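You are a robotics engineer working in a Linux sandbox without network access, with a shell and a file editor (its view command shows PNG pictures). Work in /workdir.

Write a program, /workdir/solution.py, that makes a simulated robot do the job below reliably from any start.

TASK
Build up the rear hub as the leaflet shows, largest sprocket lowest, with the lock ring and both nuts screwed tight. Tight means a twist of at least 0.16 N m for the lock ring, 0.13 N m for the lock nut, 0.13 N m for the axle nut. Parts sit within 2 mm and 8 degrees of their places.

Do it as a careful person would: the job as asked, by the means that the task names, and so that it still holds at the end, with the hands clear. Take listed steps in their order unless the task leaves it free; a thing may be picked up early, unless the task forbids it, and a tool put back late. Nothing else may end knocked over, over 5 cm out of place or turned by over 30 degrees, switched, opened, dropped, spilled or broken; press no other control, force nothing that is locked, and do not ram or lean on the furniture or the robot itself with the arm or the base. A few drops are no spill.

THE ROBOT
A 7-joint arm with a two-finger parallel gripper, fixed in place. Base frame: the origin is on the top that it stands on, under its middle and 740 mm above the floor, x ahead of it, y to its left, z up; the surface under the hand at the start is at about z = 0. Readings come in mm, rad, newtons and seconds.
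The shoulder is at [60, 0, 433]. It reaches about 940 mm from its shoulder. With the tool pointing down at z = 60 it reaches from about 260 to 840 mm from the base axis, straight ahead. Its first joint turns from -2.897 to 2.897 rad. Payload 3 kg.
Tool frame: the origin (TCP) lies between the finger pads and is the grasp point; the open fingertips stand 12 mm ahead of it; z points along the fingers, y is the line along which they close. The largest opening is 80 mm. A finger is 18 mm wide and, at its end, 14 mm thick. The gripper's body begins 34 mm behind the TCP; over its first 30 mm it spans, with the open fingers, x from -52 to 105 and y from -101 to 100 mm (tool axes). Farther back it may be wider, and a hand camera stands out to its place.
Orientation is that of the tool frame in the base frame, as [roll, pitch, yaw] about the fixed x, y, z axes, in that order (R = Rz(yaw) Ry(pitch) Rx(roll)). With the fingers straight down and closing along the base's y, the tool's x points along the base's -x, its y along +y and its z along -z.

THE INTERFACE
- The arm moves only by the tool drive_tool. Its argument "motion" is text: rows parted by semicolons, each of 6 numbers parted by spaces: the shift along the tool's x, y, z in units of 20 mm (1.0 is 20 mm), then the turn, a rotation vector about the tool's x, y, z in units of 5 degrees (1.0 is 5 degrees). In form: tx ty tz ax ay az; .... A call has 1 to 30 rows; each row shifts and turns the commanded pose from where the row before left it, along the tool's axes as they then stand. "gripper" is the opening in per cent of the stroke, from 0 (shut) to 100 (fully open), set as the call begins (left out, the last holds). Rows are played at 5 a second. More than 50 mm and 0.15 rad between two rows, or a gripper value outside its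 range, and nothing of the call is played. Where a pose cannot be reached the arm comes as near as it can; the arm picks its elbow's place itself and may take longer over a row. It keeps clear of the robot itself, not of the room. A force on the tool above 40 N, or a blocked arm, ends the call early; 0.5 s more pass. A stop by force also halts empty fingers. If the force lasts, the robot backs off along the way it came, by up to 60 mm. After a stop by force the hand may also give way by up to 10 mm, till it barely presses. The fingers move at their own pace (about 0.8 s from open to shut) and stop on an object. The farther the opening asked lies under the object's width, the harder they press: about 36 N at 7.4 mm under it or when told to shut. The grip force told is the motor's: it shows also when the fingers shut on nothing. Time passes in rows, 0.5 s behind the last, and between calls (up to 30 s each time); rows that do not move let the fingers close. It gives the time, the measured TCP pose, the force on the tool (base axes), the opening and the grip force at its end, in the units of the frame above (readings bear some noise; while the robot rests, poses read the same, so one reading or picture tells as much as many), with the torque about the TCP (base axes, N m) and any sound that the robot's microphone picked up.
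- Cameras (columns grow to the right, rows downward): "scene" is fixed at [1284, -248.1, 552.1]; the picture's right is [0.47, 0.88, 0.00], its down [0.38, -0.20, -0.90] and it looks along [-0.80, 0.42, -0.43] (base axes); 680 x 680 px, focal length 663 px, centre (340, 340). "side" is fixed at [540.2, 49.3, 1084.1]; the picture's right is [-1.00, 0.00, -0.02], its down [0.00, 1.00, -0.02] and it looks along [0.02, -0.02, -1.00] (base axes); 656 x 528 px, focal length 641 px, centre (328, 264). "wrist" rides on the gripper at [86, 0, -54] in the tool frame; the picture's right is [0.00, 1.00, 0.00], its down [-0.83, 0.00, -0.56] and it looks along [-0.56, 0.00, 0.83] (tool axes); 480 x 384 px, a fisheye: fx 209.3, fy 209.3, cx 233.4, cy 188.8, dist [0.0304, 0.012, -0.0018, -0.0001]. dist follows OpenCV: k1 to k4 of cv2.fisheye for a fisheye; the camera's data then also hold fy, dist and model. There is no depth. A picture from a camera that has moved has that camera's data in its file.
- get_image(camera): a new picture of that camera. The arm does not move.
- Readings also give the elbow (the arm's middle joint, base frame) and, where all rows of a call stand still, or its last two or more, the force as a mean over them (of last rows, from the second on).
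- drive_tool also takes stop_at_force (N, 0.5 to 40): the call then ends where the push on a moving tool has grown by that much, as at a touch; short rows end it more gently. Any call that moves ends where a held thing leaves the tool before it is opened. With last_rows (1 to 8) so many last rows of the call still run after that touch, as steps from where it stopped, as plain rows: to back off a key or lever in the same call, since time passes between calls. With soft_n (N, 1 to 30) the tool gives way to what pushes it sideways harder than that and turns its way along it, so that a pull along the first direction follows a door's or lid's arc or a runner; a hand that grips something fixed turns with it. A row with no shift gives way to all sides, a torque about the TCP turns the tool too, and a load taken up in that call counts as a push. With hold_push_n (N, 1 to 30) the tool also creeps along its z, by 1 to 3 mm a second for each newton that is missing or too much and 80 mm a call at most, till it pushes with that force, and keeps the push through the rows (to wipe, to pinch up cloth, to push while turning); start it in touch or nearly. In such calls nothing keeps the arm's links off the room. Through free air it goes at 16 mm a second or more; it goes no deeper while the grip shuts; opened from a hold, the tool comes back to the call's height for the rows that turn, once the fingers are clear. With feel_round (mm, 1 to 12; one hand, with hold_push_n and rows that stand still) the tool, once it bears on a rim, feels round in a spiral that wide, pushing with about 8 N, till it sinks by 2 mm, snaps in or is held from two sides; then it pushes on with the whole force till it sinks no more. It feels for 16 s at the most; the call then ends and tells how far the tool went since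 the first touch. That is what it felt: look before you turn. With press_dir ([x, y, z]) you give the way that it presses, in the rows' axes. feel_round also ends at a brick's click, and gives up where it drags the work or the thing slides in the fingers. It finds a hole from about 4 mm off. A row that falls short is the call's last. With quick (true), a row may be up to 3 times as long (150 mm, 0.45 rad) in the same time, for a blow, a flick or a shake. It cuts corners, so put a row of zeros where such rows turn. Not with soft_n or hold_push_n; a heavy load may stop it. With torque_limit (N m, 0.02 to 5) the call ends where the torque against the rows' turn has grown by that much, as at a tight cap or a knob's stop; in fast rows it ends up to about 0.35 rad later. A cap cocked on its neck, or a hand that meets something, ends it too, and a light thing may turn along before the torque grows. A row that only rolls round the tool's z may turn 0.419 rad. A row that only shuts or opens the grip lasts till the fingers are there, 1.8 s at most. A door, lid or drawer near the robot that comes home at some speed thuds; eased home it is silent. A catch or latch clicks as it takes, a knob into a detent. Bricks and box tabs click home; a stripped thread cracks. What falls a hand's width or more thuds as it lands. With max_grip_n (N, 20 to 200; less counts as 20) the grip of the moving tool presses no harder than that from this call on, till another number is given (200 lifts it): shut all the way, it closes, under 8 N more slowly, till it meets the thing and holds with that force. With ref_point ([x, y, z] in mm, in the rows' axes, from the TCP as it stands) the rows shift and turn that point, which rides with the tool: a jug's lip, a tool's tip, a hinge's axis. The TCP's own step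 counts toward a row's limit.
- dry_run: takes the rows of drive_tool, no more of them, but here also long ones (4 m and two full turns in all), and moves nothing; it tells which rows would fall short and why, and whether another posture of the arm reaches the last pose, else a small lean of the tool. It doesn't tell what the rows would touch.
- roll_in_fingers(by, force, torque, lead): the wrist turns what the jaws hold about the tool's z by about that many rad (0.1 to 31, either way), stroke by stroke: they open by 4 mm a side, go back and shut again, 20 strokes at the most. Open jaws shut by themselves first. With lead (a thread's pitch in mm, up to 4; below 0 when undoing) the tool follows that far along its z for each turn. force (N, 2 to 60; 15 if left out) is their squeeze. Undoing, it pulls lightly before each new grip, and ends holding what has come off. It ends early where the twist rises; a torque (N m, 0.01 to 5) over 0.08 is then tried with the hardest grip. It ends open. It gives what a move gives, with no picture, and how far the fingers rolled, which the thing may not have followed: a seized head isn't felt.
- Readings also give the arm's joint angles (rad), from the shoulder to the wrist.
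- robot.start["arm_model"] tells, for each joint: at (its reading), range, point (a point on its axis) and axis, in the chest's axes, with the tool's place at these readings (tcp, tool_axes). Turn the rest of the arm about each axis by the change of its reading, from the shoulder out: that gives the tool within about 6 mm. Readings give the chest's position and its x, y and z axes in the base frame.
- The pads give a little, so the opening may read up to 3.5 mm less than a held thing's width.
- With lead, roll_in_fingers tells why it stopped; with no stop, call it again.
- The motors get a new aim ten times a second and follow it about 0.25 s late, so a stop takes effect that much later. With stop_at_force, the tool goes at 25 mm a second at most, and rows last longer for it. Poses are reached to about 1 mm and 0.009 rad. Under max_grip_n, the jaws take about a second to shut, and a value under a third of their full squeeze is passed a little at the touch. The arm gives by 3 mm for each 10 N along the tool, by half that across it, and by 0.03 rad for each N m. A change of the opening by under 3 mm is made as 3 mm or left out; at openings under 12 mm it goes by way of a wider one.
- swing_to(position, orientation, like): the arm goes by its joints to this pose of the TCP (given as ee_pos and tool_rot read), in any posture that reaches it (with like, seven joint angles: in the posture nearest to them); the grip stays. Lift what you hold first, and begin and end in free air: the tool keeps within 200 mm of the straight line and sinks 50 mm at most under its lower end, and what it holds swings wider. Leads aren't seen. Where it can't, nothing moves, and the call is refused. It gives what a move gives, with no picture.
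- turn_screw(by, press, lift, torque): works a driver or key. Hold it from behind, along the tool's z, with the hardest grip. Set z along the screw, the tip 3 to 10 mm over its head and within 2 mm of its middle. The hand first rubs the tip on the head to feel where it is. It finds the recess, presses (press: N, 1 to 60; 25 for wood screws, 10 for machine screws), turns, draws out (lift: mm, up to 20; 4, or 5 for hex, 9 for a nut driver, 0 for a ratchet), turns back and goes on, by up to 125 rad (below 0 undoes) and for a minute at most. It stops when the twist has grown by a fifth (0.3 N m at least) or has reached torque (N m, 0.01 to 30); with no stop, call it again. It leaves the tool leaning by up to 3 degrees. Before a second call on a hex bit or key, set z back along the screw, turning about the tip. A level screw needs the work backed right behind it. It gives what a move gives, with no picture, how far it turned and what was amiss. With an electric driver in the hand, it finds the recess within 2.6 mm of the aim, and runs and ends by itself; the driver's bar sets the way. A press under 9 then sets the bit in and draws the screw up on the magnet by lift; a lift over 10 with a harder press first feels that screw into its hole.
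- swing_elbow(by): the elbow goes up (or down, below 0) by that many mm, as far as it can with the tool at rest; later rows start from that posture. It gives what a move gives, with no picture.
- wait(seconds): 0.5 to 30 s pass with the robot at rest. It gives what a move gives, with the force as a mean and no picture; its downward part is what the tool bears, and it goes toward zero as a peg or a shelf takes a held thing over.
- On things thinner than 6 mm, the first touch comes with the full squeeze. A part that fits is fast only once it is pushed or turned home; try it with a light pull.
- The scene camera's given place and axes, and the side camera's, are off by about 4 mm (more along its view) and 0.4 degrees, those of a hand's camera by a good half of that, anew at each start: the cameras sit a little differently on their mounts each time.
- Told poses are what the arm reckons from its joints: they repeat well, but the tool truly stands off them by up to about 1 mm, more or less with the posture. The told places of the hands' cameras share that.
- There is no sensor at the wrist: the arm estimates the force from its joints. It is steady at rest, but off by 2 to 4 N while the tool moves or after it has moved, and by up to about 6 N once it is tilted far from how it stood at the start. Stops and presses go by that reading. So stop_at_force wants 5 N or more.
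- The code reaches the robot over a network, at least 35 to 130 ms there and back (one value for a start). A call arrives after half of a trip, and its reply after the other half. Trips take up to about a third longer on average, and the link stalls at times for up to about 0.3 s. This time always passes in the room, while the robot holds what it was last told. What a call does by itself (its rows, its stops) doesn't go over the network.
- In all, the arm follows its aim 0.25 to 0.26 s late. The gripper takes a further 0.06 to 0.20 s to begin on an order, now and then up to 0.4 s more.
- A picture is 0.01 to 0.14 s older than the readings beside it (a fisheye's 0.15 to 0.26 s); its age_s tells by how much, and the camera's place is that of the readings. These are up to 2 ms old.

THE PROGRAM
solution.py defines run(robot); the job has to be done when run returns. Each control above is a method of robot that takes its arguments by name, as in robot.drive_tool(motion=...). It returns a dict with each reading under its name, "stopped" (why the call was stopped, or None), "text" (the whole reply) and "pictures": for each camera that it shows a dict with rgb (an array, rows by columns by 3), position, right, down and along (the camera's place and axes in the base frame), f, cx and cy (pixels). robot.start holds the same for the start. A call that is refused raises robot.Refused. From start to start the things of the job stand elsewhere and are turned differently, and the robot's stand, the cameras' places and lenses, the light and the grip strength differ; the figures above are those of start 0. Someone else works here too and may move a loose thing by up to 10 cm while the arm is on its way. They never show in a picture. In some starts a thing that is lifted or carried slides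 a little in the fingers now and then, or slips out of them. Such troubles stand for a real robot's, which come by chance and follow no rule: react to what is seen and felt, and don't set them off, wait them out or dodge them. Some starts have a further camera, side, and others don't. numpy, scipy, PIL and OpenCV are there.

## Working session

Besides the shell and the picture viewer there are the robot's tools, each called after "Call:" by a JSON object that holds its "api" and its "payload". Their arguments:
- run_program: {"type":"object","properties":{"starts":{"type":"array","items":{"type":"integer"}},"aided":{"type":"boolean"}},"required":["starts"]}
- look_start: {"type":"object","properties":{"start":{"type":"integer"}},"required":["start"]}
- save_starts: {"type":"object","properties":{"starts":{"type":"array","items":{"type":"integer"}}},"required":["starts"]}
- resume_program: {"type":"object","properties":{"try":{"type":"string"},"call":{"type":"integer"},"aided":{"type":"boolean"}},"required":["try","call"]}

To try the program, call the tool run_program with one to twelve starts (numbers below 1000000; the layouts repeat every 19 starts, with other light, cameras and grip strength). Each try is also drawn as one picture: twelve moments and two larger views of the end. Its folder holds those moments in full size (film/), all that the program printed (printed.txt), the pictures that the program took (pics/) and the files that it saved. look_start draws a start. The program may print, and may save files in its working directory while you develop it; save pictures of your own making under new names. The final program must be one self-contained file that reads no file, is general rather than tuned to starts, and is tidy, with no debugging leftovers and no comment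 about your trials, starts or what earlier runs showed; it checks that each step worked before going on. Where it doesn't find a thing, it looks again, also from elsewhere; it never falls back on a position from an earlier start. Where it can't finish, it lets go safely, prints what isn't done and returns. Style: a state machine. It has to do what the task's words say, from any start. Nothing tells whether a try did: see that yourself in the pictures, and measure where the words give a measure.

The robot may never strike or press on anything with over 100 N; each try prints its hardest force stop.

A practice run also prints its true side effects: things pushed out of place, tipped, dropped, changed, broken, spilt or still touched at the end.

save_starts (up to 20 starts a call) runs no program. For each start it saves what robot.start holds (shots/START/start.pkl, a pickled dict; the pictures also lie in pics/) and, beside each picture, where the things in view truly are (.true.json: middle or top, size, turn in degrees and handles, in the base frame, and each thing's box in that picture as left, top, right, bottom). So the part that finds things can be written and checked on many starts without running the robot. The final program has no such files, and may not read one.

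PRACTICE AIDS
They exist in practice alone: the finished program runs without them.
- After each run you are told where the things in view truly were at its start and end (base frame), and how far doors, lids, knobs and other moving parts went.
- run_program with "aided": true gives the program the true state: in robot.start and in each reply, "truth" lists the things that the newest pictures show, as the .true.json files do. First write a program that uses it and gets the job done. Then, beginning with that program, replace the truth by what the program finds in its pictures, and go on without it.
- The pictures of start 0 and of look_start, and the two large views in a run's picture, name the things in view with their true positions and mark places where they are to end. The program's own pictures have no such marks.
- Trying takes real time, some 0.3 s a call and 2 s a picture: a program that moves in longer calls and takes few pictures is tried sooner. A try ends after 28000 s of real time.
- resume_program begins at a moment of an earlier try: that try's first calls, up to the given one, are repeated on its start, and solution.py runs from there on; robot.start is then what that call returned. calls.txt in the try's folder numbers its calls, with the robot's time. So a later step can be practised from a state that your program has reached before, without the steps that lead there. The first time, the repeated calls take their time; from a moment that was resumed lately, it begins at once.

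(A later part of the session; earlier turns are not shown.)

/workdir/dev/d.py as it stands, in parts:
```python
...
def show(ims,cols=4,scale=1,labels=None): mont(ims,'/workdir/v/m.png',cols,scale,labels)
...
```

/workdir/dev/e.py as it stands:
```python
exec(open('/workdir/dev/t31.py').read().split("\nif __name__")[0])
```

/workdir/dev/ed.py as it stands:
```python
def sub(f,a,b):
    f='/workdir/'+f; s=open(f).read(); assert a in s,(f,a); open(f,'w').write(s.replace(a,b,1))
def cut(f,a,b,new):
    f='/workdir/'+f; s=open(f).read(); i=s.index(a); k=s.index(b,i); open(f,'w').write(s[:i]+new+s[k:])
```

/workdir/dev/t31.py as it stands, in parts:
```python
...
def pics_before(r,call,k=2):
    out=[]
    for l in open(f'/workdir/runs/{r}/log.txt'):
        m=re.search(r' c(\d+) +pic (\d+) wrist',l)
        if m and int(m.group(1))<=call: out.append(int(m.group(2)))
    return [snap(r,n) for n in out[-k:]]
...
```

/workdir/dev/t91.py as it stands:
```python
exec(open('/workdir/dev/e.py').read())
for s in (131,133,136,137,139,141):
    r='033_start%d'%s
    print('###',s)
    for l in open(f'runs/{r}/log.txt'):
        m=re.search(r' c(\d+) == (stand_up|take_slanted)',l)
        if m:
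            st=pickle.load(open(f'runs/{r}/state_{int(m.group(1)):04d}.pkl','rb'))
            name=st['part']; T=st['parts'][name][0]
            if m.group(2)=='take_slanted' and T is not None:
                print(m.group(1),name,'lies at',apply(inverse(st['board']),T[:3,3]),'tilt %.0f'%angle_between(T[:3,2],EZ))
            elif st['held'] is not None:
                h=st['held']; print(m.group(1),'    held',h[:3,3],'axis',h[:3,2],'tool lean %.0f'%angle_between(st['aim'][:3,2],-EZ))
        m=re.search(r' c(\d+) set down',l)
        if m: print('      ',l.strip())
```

Call:
{"api": "run_program", "payload": {"starts": [131,133,136,137,139,141], "aided": true}}

```text
start 131: the program ran to its end; ended at 576 s after 275 calls; force stops 0; side effects: none; picture: runs/034_start131/film.png
truly, at the start (base frame, mm): spoke guard middle [30.0, 345.0, 71.0], turned 90.0 degrees; twenty-eight tooth sprocket middle [80.0, 315.0, 67.0], turned 90.0 degrees; sprocket spacer middle [47.0, 630.0, 27.0], turned 90.0 degrees; twenty-four tooth sprocket middle [127.0, 380.0, 59.0], turned 90.0 degrees; sprocket spacer middle [47.0, 705.0, 27.0], turned 90.0 degrees; twenty-one tooth sprocket middle [167.0, 295.0, 53.0], turned 90.0 degrees; sprocket spacer middle [47.0, 780.0, 27.0], turned 90.0 degrees; eighteen tooth sprocket middle [203.0, 390.0, 47.0], turned 90.0 degrees; sprocket spacer middle [122.0, 630.0, 27.0], turned 90.0 degrees; sixteen tooth sprocket middle [235.0, 295.0, 43.0], turned 90.0 degrees; sprocket spacer middle [122.0, 705.0, 27.0], turned 90.0 degrees; fourteen tooth sprocket middle [270.0, 390.0, 39.0], turned 90.0 degrees; sprocket spacer middle [122.0, 780.0, 27.0], turned 90.0 degrees; twelve tooth sprocket middle [285.0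, 305.0, 35.0], turned 90.0 degrees; dust seal middle [200.0, 705.0, 13.0], turned 90.0 degrees; axle sleeve middle [269.0, 556.0, 15.0], turned -170.0 degrees
truly, at the end (base frame, mm): spoke guard middle [30.0, 345.0, 71.0], turned 90.0 degrees; twenty-eight tooth sprocket middle [80.0, 315.0, 67.0], turned 90.0 degrees; sprocket spacer middle [47.0, 630.0, 27.0], turned 90.0 degrees; twenty-four tooth sprocket middle [127.0, 380.0, 59.0], turned 90.0 degrees; sprocket spacer middle [47.0, 705.0, 27.0], turned 90.0 degrees; twenty-one tooth sprocket middle [167.0, 295.0, 53.0], turned 90.0 degrees; sprocket spacer middle [47.0, 780.0, 27.0], turned 90.0 degrees; eighteen tooth sprocket middle [203.0, 390.0, 47.0], turned 90.0 degrees; sprocket spacer middle [122.0, 630.0, 27.0], turned 90.0 degrees; sixteen tooth sprocket middle [235.0, 295.0, 43.0], turned 90.0 degrees; sprocket spacer middle [122.0, 705.0, 27.0], turned 90.0 degrees; fourteen tooth sprocket middle [270.0, 390.0, 39.0], turned 90.0 degrees; sprocket spacer middle [122.0, 780.0, 27.0], turned 90.0 degrees; twelve tooth sprocket middle [285.0, 305.0, 35.0], turned 90.0 degrees; dust seal middle [208.0, 649.0, 13.0], turned 108.0 degrees; axle sleeve middle [269.0, 556.0, 15.0], turned -170.0 degrees
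dust seal down True puts 2 setbacks 0
dust seal up True puts 2 setbacks 1
lock ring down True puts 2 setbacks 0
lock ring up True puts 2 setbacks 0

start 133: the program ran to its end; ended at 574 s after 288 calls; force stops 0; side effects: none; picture: runs/034_start133/film.png
truly, at the start (base frame, mm): spoke guard middle [345.0, 170.0, 71.0], turned 0.0 degrees; twenty-eight tooth sprocket middle [315.0, 120.0, 67.0], turned 0.0 degrees; sprocket spacer middle [630.0, 153.0, 27.0], turned 0.0 degrees; twenty-four tooth sprocket middle [380.0, 73.0, 59.0], turned 0.0 degrees; sprocket spacer middle [705.0, 153.0, 27.0], turned 0.0 degrees; twenty-one tooth sprocket middle [295.0, 33.0, 53.0], turned 0.0 degrees; sprocket spacer middle [780.0, 153.0, 27.0], turned 0.0 degrees; eighteen tooth sprocket middle [390.0, -3.0, 47.0], turned 0.0 degrees; sprocket spacer middle [630.0, 78.0, 27.0], turned 0.0 degrees; sixteen tooth sprocket middle [295.0, -35.0, 43.0], turned 0.0 degrees; sprocket spacer middle [705.0, 78.0, 27.0], turned 0.0 degrees; fourteen tooth sprocket middle [390.0, -70.0, 39.0], turned 0.0 degrees; sprocket spacer middle [780.0, 78.0, 27.0], turned 0.0 degrees; twelve tooth sprocket middle [305.0, -85.0, 35.0], turned 0.0 degrees; dust seal middle [679.0, -109.0, 11.0], turned -9.0 degrees; axle sleeve middle [723.0, -113.0, 10.0], turned 45.0 degrees
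truly, at the end (base frame, mm): spoke guard middle [345.0, 170.0, 71.0], turned 0.0 degrees; twenty-eight tooth sprocket middle [315.0, 120.0, 67.0], turned 0.0 degrees; sprocket spacer middle [630.0, 153.0, 27.0], turned 0.0 degrees; twenty-four tooth sprocket middle [380.0, 73.0, 59.0], turned 0.0 degrees; sprocket spacer middle [705.0, 153.0, 27.0], turned 0.0 degrees; twenty-one tooth sprocket middle [295.0, 33.0, 53.0], turned 0.0 degrees; sprocket spacer middle [780.0, 153.0, 27.0], turned 0.0 degrees; eighteen tooth sprocket middle [390.0, -3.0, 47.0], turned 0.0 degrees; sprocket spacer middle [630.0, 78.0, 27.0], turned 0.0 degrees; sixteen tooth sprocket middle [295.0, -35.0, 43.0], turned 0.0 degrees; sprocket spacer middle [705.0, 78.0, 27.0], turned 0.0 degrees; fourteen tooth sprocket middle [390.0, -70.0, 39.0], turned 0.0 degrees; sprocket spacer middle [780.0, 78.0, 27.0], turned 0.0 degrees; twelve tooth sprocket middle [305.0, -85.0, 35.0], turned 0.0 degrees; dust seal middle [648.0, -7.0, 13.0], turned 131.0 degrees; axle sleeve middle [723.0, -113.0, 10.0], turned 46.0 degrees
dust seal down True puts 2 setbacks 0
dust seal up True puts 2 setbacks 0
lock ring down True puts 2 setbacks 0
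lock ring up True puts 1 setbacks 1

start 136: the program ran to its end; ended at 480 s after 231 calls; force stops 0; side effects: none; picture: runs/034_start136/film.png
truly, at the start (base frame, mm): spoke guard middle [345.0, 170.0, 71.0], turned 0.0 degrees; twenty-eight tooth sprocket middle [315.0, 120.0, 67.0], turned 0.0 degrees; sprocket spacer middle [630.0, 153.0, 27.0], turned 0.0 degrees; twenty-four tooth sprocket middle [380.0, 73.0, 59.0], turned 0.0 degrees; sprocket spacer middle [705.0, 153.0, 27.0], turned 0.0 degrees; twenty-one tooth sprocket middle [295.0, 33.0, 53.0], turned 0.0 degrees; sprocket spacer middle [780.0, 153.0, 27.0], turned 0.0 degrees; eighteen tooth sprocket middle [390.0, -3.0, 47.0], turned 0.0 degrees; sprocket spacer middle [630.0, 78.0, 27.0], turned 0.0 degrees; sixteen tooth sprocket middle [295.0, -35.0, 43.0], turned 0.0 degrees; sprocket spacer middle [705.0, 78.0, 27.0], turned 0.0 degrees; fourteen tooth sprocket middle [390.0, -70.0, 39.0], turned 0.0 degrees; sprocket spacer middle [780.0, 78.0, 27.0], turned 0.0 degrees; twelve tooth sprocket middle [305.0, -85.0, 35.0], turned 0.0 degrees; dust seal middle [674.0, -119.0, 4.0], turned -174.0 degrees; axle sleeve middle [527.0, -88.0, 15.0], turned -154.0 degrees
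truly, at the end (base frame, mm): spoke guard middle [345.0, 170.0, 71.0], turned 0.0 degrees; twenty-eight tooth sprocket middle [315.0, 120.0, 67.0], turned 0.0 degrees; sprocket spacer middle [630.0, 153.0, 27.0], turned 0.0 degrees; twenty-four tooth sprocket middle [380.0, 73.0, 59.0], turned 0.0 degrees; sprocket spacer middle [705.0, 153.0, 27.0], turned 0.0 degrees; twenty-one tooth sprocket middle [295.0, 33.0, 53.0], turned 0.0 degrees; sprocket spacer middle [780.0, 153.0, 27.0], turned 0.0 degrees; eighteen tooth sprocket middle [390.0, -3.0, 47.0], turned 0.0 degrees; sprocket spacer middle [630.0, 78.0, 27.0], turned 0.0 degrees; sixteen tooth sprocket middle [295.0, -35.0, 43.0], turned 0.0 degrees; sprocket spacer middle [705.0, 78.0, 27.0], turned 0.0 degrees; fourteen tooth sprocket middle [390.0, -70.0, 39.0], turned 0.0 degrees; sprocket spacer middle [780.0, 78.0, 27.0], turned 0.0 degrees; twelve tooth sprocket middle [305.0, -85.0, 35.0], turned 0.0 degrees; dust seal middle [775.0, -73.0, 13.0], turned 64.0 degrees; axle sleeve middle [527.0, -88.0, 15.0], turned -154.0 degrees
dust seal down True puts 2 setbacks 0
dust seal up True puts 2 setbacks 0
lock ring down True puts 2 setbacks 0
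lock ring up True puts 2 setbacks 0

start 137: the program ran to its end; ended at 625 s after 302 calls; force stops 0; side effects: none; picture: runs/034_start137/film.png
truly, at the start (base frame, mm): spoke guard middle [379.0, -619.0, 71.0], turned 135.0 degrees; twenty-eight tooth sprocket middle [435.0, -604.0, 67.0], turned 135.0 degrees; sprocket spacer middle [189.0, -405.0, 27.0], turned 135.0 degrees; twenty-four tooth sprocket middle [422.0, -525.0, 59.0], turned 135.0 degrees; sprocket spacer middle [136.0, -352.0, 27.0], turned 135.0 degrees; twenty-one tooth sprocket middle [511.0, -557.0, 53.0], turned 135.0 degrees; sprocket spacer middle [83.0, -299.0, 27.0], turned 135.0 degrees; eighteen tooth sprocket middle [469.0, -464.0, 47.0], turned 135.0 degrees; sprocket spacer middle [242.0, -352.0, 27.0], turned 135.0 degrees; sixteen tooth sprocket middle [559.0, -509.0, 43.0], turned 135.0 degrees; sprocket spacer middle [189.0, -299.0, 27.0], turned 135.0 degrees; fourteen tooth sprocket middle [516.0, -417.0, 39.0], turned 135.0 degrees; sprocket spacer middle [136.0, -246.0, 27.0], turned 135.0 degrees; twelve tooth sprocket middle [587.0, -466.0, 35.0], turned 135.0 degrees; dust seal middle [432.0, -279.0, 12.0], turned -26.0 degrees; axle sleeve middle [39.0, -293.0, 15.0], turned -175.0 degrees
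truly, at the end (base frame, mm): spoke guard middle [379.0, -619.0, 71.0], turned 135.0 degrees; twenty-eight tooth sprocket middle [435.0, -604.0, 67.0], turned 135.0 degrees; sprocket spacer middle [189.0, -405.0, 27.0], turned 135.0 degrees; twenty-four tooth sprocket middle [422.0, -525.0, 59.0], turned 135.0 degrees; sprocket spacer middle [136.0, -352.0, 27.0], turned 135.0 degrees; twenty-one tooth sprocket middle [511.0, -557.0, 53.0], turned 135.0 degrees; sprocket spacer middle [83.0, -299.0, 27.0], turned 135.0 degrees; eighteen tooth sprocket middle [469.0, -464.0, 47.0], turned 135.0 degrees; sprocket spacer middle [242.0, -352.0, 27.0], turned 135.0 degrees; sixteen tooth sprocket middle [559.0, -509.0, 43.0], turned 135.0 degrees; sprocket spacer middle [189.0, -299.0, 27.0], turned 135.0 degrees; fourteen tooth sprocket middle [516.0, -417.0, 39.0], turned 135.0 degrees; sprocket spacer middle [136.0, -246.0, 27.0], turned 135.0 degrees; twelve tooth sprocket middle [587.0, -466.0, 35.0], turned 135.0 degrees; dust seal middle [387.0, -289.0, 13.0], turned 96.0 degrees; axle sleeve middle [39.0, -293.0, 15.0], turned -175.0 degrees
dust seal down True puts 2 setbacks 1
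dust seal up True puts 2 setbacks 1
lock ring down True puts 2 setbacks 0
lock ring up True puts 2 setbacks 0

start 139: the program ran to its end; ended at 782 s after 366 calls; force stops 0; side effects: none; picture: runs/034_start139/film.png
truly, at the start (base frame, mm): spoke guard middle [655.0, -220.0, 71.0], turned -180.0 degrees; twenty-eight tooth sprocket middle [685.0, -170.0, 67.0], turned -180.0 degrees; sprocket spacer middle [370.0, -203.0, 27.0], turned -180.0 degrees; twenty-four tooth sprocket middle [620.0, -123.0, 59.0], turned -180.0 degrees; sprocket spacer middle [295.0, -203.0, 27.0], turned -180.0 degrees; twenty-one tooth sprocket middle [705.0, -83.0, 53.0], turned -180.0 degrees; sprocket spacer middle [220.0, -203.0, 27.0], turned -180.0 degrees; eighteen tooth sprocket middle [610.0, -47.0, 47.0], turned -180.0 degrees; sprocket spacer middle [370.0, -128.0, 27.0], turned -180.0 degrees; sixteen tooth sprocket middle [705.0, -15.0, 43.0], turned 180.0 degrees; sprocket spacer middle [295.0, -128.0, 27.0], turned -180.0 degrees; fourteen tooth sprocket middle [610.0, 20.0, 39.0], turned -180.0 degrees; sprocket spacer middle [220.0, -128.0, 27.0], turned -180.0 degrees; twelve tooth sprocket middle [695.0, 35.0, 35.0], turned -180.0 degrees; dust seal middle [403.0, 42.0, 13.0], turned 92.0 degrees; axle sleeve middle [168.0, -230.0, 8.0], turned -92.0 degrees
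truly, at the end (base frame, mm): spoke guard middle [655.0, -220.0, 71.0], turned -180.0 degrees; twenty-eight tooth sprocket middle [685.0, -170.0, 67.0], turned -180.0 degrees; sprocket spacer middle [370.0, -203.0, 27.0], turned -180.0 degrees; twenty-four tooth sprocket middle [620.0, -123.0, 59.0], turned -180.0 degrees; sprocket spacer middle [295.0, -203.0, 27.0], turned 180.0 degrees; twenty-one tooth sprocket middle [705.0, -83.0, 53.0], turned -180.0 degrees; sprocket spacer middle [220.0, -203.0, 27.0], turned 180.0 degrees; eighteen tooth sprocket middle [610.0, -47.0, 47.0], turned -180.0 degrees; sprocket spacer middle [370.0, -128.0, 27.0], turned 180.0 degrees; sixteen tooth sprocket middle [705.0, -15.0, 43.0], turned 180.0 degrees; sprocket spacer middle [295.0, -128.0, 27.0], turned 180.0 degrees; fourteen tooth sprocket middle [610.0, 20.0, 39.0], turned 180.0 degrees; sprocket spacer middle [220.0, -128.0, 27.0], turned 180.0 degrees; twelve tooth sprocket middle [695.0, 35.0, 35.0], turned 180.0 degrees; dust seal middle [351.0, -41.0, 13.0], turned 41.0 degrees; axle sleeve middle [168.0, -230.0, 8.0], turned -92.0 degrees
dust seal down None puts 3 setbacks 3
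lock ring down True puts 2 setbacks 0
lock ring up True puts 2 setbacks 0

start 141: the program ran to its end; ended at 826 s after 386 calls; force stops 0; side effects: none; picture: runs/034_start141/film.png
truly, at the start (base frame, mm): spoke guard middle [414.0, -583.0, 71.0], turned 135.0 degrees; twenty-eight tooth sprocket middle [470.0, -569.0, 67.0], turned 135.0 degrees; sprocket spacer middle [224.0, -370.0, 27.0], turned 135.0 degrees; twenty-four tooth sprocket middle [458.0, -490.0, 59.0], turned 135.0 degrees; sprocket spacer middle [171.0, -317.0, 27.0], turned 135.0 degrees; twenty-one tooth sprocket middle [546.0, -522.0, 53.0], turned 135.0 degrees; sprocket spacer middle [118.0, -264.0, 27.0], turned 135.0 degrees; eighteen tooth sprocket middle [504.0, -429.0, 47.0], turned 135.0 degrees; sprocket spacer middle [277.0, -317.0, 27.0], turned 135.0 degrees; sixteen tooth sprocket middle [594.0, -474.0, 43.0], turned 135.0 degrees; sprocket spacer middle [224.0, -264.0, 27.0], turned 135.0 degrees; fourteen tooth sprocket middle [552.0, -382.0, 39.0], turned 135.0 degrees; sprocket spacer middle [171.0, -211.0, 27.0], turned 135.0 degrees; twelve tooth sprocket middle [622.0, -431.0, 35.0], turned 135.0 degrees; dust seal middle [406.0, -181.0, 11.0], turned -130.0 degrees; axle sleeve middle [451.0, -223.0, 9.0], turned 134.0 degrees
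truly, at the end (base frame, mm): spoke guard middle [414.0, -583.0, 71.0], turned 135.0 degrees; twenty-eight tooth sprocket middle [470.0, -569.0, 67.0], turned 135.0 degrees; sprocket spacer middle [224.0, -370.0, 27.0], turned 135.0 degrees; twenty-four tooth sprocket middle [458.0, -490.0, 59.0], turned 135.0 degrees; sprocket spacer middle [171.0, -317.0, 27.0], turned 135.0 degrees; twenty-one tooth sprocket middle [546.0, -522.0, 53.0], turned 135.0 degrees; sprocket spacer middle [118.0, -264.0, 27.0], turned 135.0 degrees; eighteen tooth sprocket middle [504.0, -429.0, 47.0], turned 135.0 degrees; sprocket spacer middle [277.0, -317.0, 27.0], turned 135.0 degrees; sixteen tooth sprocket middle [594.0, -474.0, 43.0], turned 135.0 degrees; sprocket spacer middle [224.0, -264.0, 27.0], turned 135.0 degrees; fourteen tooth sprocket middle [552.0, -382.0, 39.0], turned 135.0 degrees; sprocket spacer middle [171.0, -211.0, 27.0], turned 135.0 degrees; twelve tooth sprocket middle [622.0, -431.0, 35.0], turned 135.0 degrees; dust seal middle [323.0, -243.0, 13.0], turned 64.0 degrees; axle sleeve middle [451.0, -223.0, 9.0], turned 134.0 degrees
dust seal down True puts 2 setbacks 0
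dust seal up True puts 2 setbacks 0
lock ring down None puts 1 setbacks 3
```

```bash
cd /workdir && python dev/flow.py 034; sed -i "s/'033_start%d'/'034_start%d'/; s/for s in (131,133,136,137,139,141)/for s in (139,141,137,133)/" dev/t91.py; python dev/t91.py | grep -v "set down"
```

```text
# 034_start131
  dust seal: s scan s TS UP TS UP tu TS UP tu TS [c146 the fingers have missed] s tu TS UP
# 034_start133
  lock ring: TS UP TS UP tu TS UP [c220 does not stand where it was ] s scan s s
# 034_start136
# 034_start137
  dust seal: s scan s TS UP [c89 does not stand where it was ] s scan s TS UP tu TS UP tu TS UP
# 034_start139
  dust seal: s scan s TS [c72 SLIP] UP [c90 does not stand where it was ] s scan s TS UP [c180 does not stand where it was ] s scan s TS UP
# 034_start141
  lock ring: TS UP [c163 does not stand where it was ] s scan s scan s scan s scan [c367 is nowhere to be seen] s scan [c377 is nowhere to be seen] s
### 139
62 dust seal lies at [  76.81 -166.61   10.9 ] tilt 0
77     held [ 6.69  0.   11.45] axis [-0.53  0.   -0.85] tool lean 12
156 dust seal lies at [  76.45 -167.59   10.9 ] tilt 0
166     held [ 6.71  0.   10.98] axis [-0.53  0.   -0.85] tool lean 32
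258 dust seal lies at [123.43 -77.5   21.9 ] tilt 90
267     held [-0.11  0.    8.98] axis [0.77 0.   0.64] tool lean 39
278 lock ring lies at [ -19.65 -148.26   17.  ] tilt 0
290     held [-0.14  0.    8.76] axis [-0.53 -0.   -0.85] tool lean 32
301 lock ring lies at [ -22.83 -141.86   27.7 ] tilt 89
314     held [0.03 0.   4.3 ] axis [-0.99  0.    0.12] tool lean 8
323 lock ring lies at [ -19.66 -142.72   12.48] tilt 179
335     held [ 7.64  0.   10.32] axis [ 0.54 -0.    0.84] tool lean 31
345 lock ring lies at [ -21.54 -142.39   29.19] tilt 90
356     held [0.08 0.   9.57] axis [ 1.  0. -0.] tool lean 0
### 141
62 dust seal lies at [ 113.71 -183.06    9.72] tilt 36
71     held [ 3.66  0.   10.18] axis [-0.57 -0.   -0.82] tool lean 9
80 dust seal lies at [132.48 -81.04  22.52] tilt 90
89     held [-3.44  0.    9.42] axis [-0.91  0.    0.41] tool lean 23
98 dust seal lies at [129.72 -82.35  13.81] tilt 180
107     held [ 3.5  0.  10.1] axis [ 0.53 -0.    0.85] tool lean 32
116 dust seal lies at [130.79 -81.43  22.97] tilt 90
130     held [0.08 0.   9.72] axis [ 0.92  0.   -0.4 ] tool lean 24
139 lock ring lies at [ -76.25 -195.34    9.34] tilt 9
150     held [ 3.9   0.   11.86] axis [-0.48 -0.01 -0.88] tool lean 33
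### 137
71 dust seal lies at [  26.44 -182.25    9.78] tilt 37
80     held [ 7.1   0.   11.41] axis [-0.7  -0.   -0.72] tool lean 9
151 dust seal lies at [  56.89 -142.86   21.48] tilt 89
160     held [-0.19  0.    9.06] axis [-0.99 -0.    0.13] tool lean 8
169 dust seal lies at [  48.74 -145.69   12.24] tilt 179
182     held [ 6.86  0.   11.51] axis [0.55 0.   0.84] tool lean 33
191 dust seal lies at [  51.23 -140.47   21.82] tilt 90
200     held [-3.51  0.    7.94] axis [ 1.  0. -0.] tool lean 5
209 lock ring lies at [ 139.05 -163.01   17.  ] tilt 0
219     held [0.51 0.   8.85] axis [-0.53  0.   -0.85] tool lean 32
232 lock ring lies at [126.18 -78.17  28.21] tilt 90
247     held [-3.43  0.    9.64] axis [-0.91 -0.    0.41] tool lean 26
259 lock ring lies at [128.96 -81.97  11.54] tilt 179
271     held [ 6.3   0.   11.49] axis [0.53 0.   0.85] tool lean 31
281 lock ring lies at [130.78 -81.39  29.1 ] tilt 90
293     held [-0.09  0.    6.04] axis [ 0.91 -0.01 -0.41] tool lean 25
### 133
61 dust seal lies at [ 158.76 -183.49    8.93] tilt 32
74     held [7.53 0.   9.63] axis [-0.65 -0.   -0.76] tool lean 8
86 dust seal lies at [130.2  -80.83  21.84] tilt 90
100     held [0.03 0.   9.02] axis [0.76 0.   0.65] tool lean 42
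111 dust seal lies at [129.05 -83.39  13.99] tilt 179
125     held [3.8  0.   9.51] axis [0.52 0.   0.86] tool lean 32
138 dust seal lies at [129.63 -80.86  21.9 ] tilt 90
147     held [-3.28  0.    9.51] axis [ 0.96 -0.   -0.28] tool lean 16
156 lock ring lies at [ -73.95 -190.36   12.61] tilt 25
168     held [-3.31  0.    9.19] axis [-0.43  0.   -0.9 ] tool lean 0
177 lock ring lies at [ -21.18 -140.39   29.4 ] tilt 90
187     held [3.45 0.   9.24] axis [-1.  0. -0.] tool lean 0
198 lock ring lies at [ -20.5  -143.85   11.77] tilt 179
210     held [ 7.51  0.   10.27] axis [0.52 0.   0.86] tool lean 29
```

```bash
cd /workdir && grep -E " c(1[5-6][0-9]) " runs/034_start141/log.txt | grep -v "flat\|other\|either" | cut -c1-200 | head -24; echo; grep -E " c(16[6-9]|17[0-9]|180) " runs/034_start139/log.txt | grep -v "flat\|other\|either" | cut -c1-200; echo;  grep -E " c(21[0-9]|220) " runs/034_start133/log.txt | grep -v "flat\|other\|either" | cut -c1-200; cat > /tmp/a.py <<'E'
exec(open('/workdir/dev/e.py').read())
ims=[]
for r,c in (('034_start141',163),('034_start139',180),('034_start133',220)):
    for p in pics_before(r,c,3): ims.append(gam(p.rgb,.7))
show(ims,3,0.8)
E
python /tmp/a.py
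```

```text
 316.5 c150 == stand_up lock ring real 529 cpu 142 
 323.6 c154 settle [-0.18 -0.11  0.29] 0.15 
 323.6 c155     drive_tool stopped in row 4: the force on the tool changed by as much as was asked; the commanded pose now lies on the row's line, as far along as the tool got []  
 324.9 c155 set down True [ 0.22 -0.21  2.19] 
 335.0 c161   pic 42 wrist  db [ 0.63  0.32 -0.26] 
 337.0 c163   pic 43 wrist  db [ 0.16  0.24 -0.5 ] 
 337.0 c163 TROUBLE the lock ring does not stand where it was put 
 337.0 c163 == recover lock ring real 557 cpu 148 
 346.3 c169   pic 44 wrist  db [ 0.19  0.04 -0.38] 
 346.3 c169 overview 0.51 [ 0.35 -0.23  0.  ] 
 346.3 c169 == locate lock ring real 562 cpu 149 
 346.3 c169 == search lock ring real 562 cpu 149 

 371.6 c166 == stand_up dust seal real 570 cpu 186 
 378.4 c168 settle [ 0.46 -0.51 -0.38] 0.34 
 380.2 c169 settle [-0.64  0.49  0.52] 0.31 
 382.0 c170 settle [0.16 0.19 0.42] 0.28 
 382.0 c171     drive_tool stopped in row 4: the force on the tool changed by as much as was asked; the commanded pose now lies on the row's line, as far along as the tool got []  
 383.4 c171 set down True [0.26 0.19 3.22] 
 393.1 c178   pic 52 wrist TRUE-guess [-121.68   79.06 -147.93] z 23 yaw -29 (guess 179.9) tilt 90 db [-0.12 -0.35 -0.07] 
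 395.2 c180   pic 53 wrist TRUE-guess [-121.68   79.06 -147.93] z 23 yaw -29 (guess 179.9) tilt 90 db [ 0.11 -0.28 -0.17] 
 395.2 c180 TROUBLE the dust seal does not stand where it was put 
 395.2 c180 == recover dust seal real 601 cpu 190 

 435.7 c210 == stand_up lock ring real 667 cpu 176 
 441.3 c212 settle [0.4  0.03 1.1 ] 0.28 
 441.3 c213     drive_tool stopped in row 5: the force on the tool changed by as much as was asked; the commanded pose now lies on the row's line, as far along as the tool got []  
 443.1 c213 set down True [0.8  0.33 2.4 ] 
 449.4 c218   pic 52 wrist  db [-0.01  0.06  0.53] 
 451.5 c220   pic 53 wrist  db [0.32 0.18 0.16] 
 451.5 c220 TROUBLE the lock ring does not stand where it was put 
 451.5 c220 == recover lock ring real 693 cpu 181 
```

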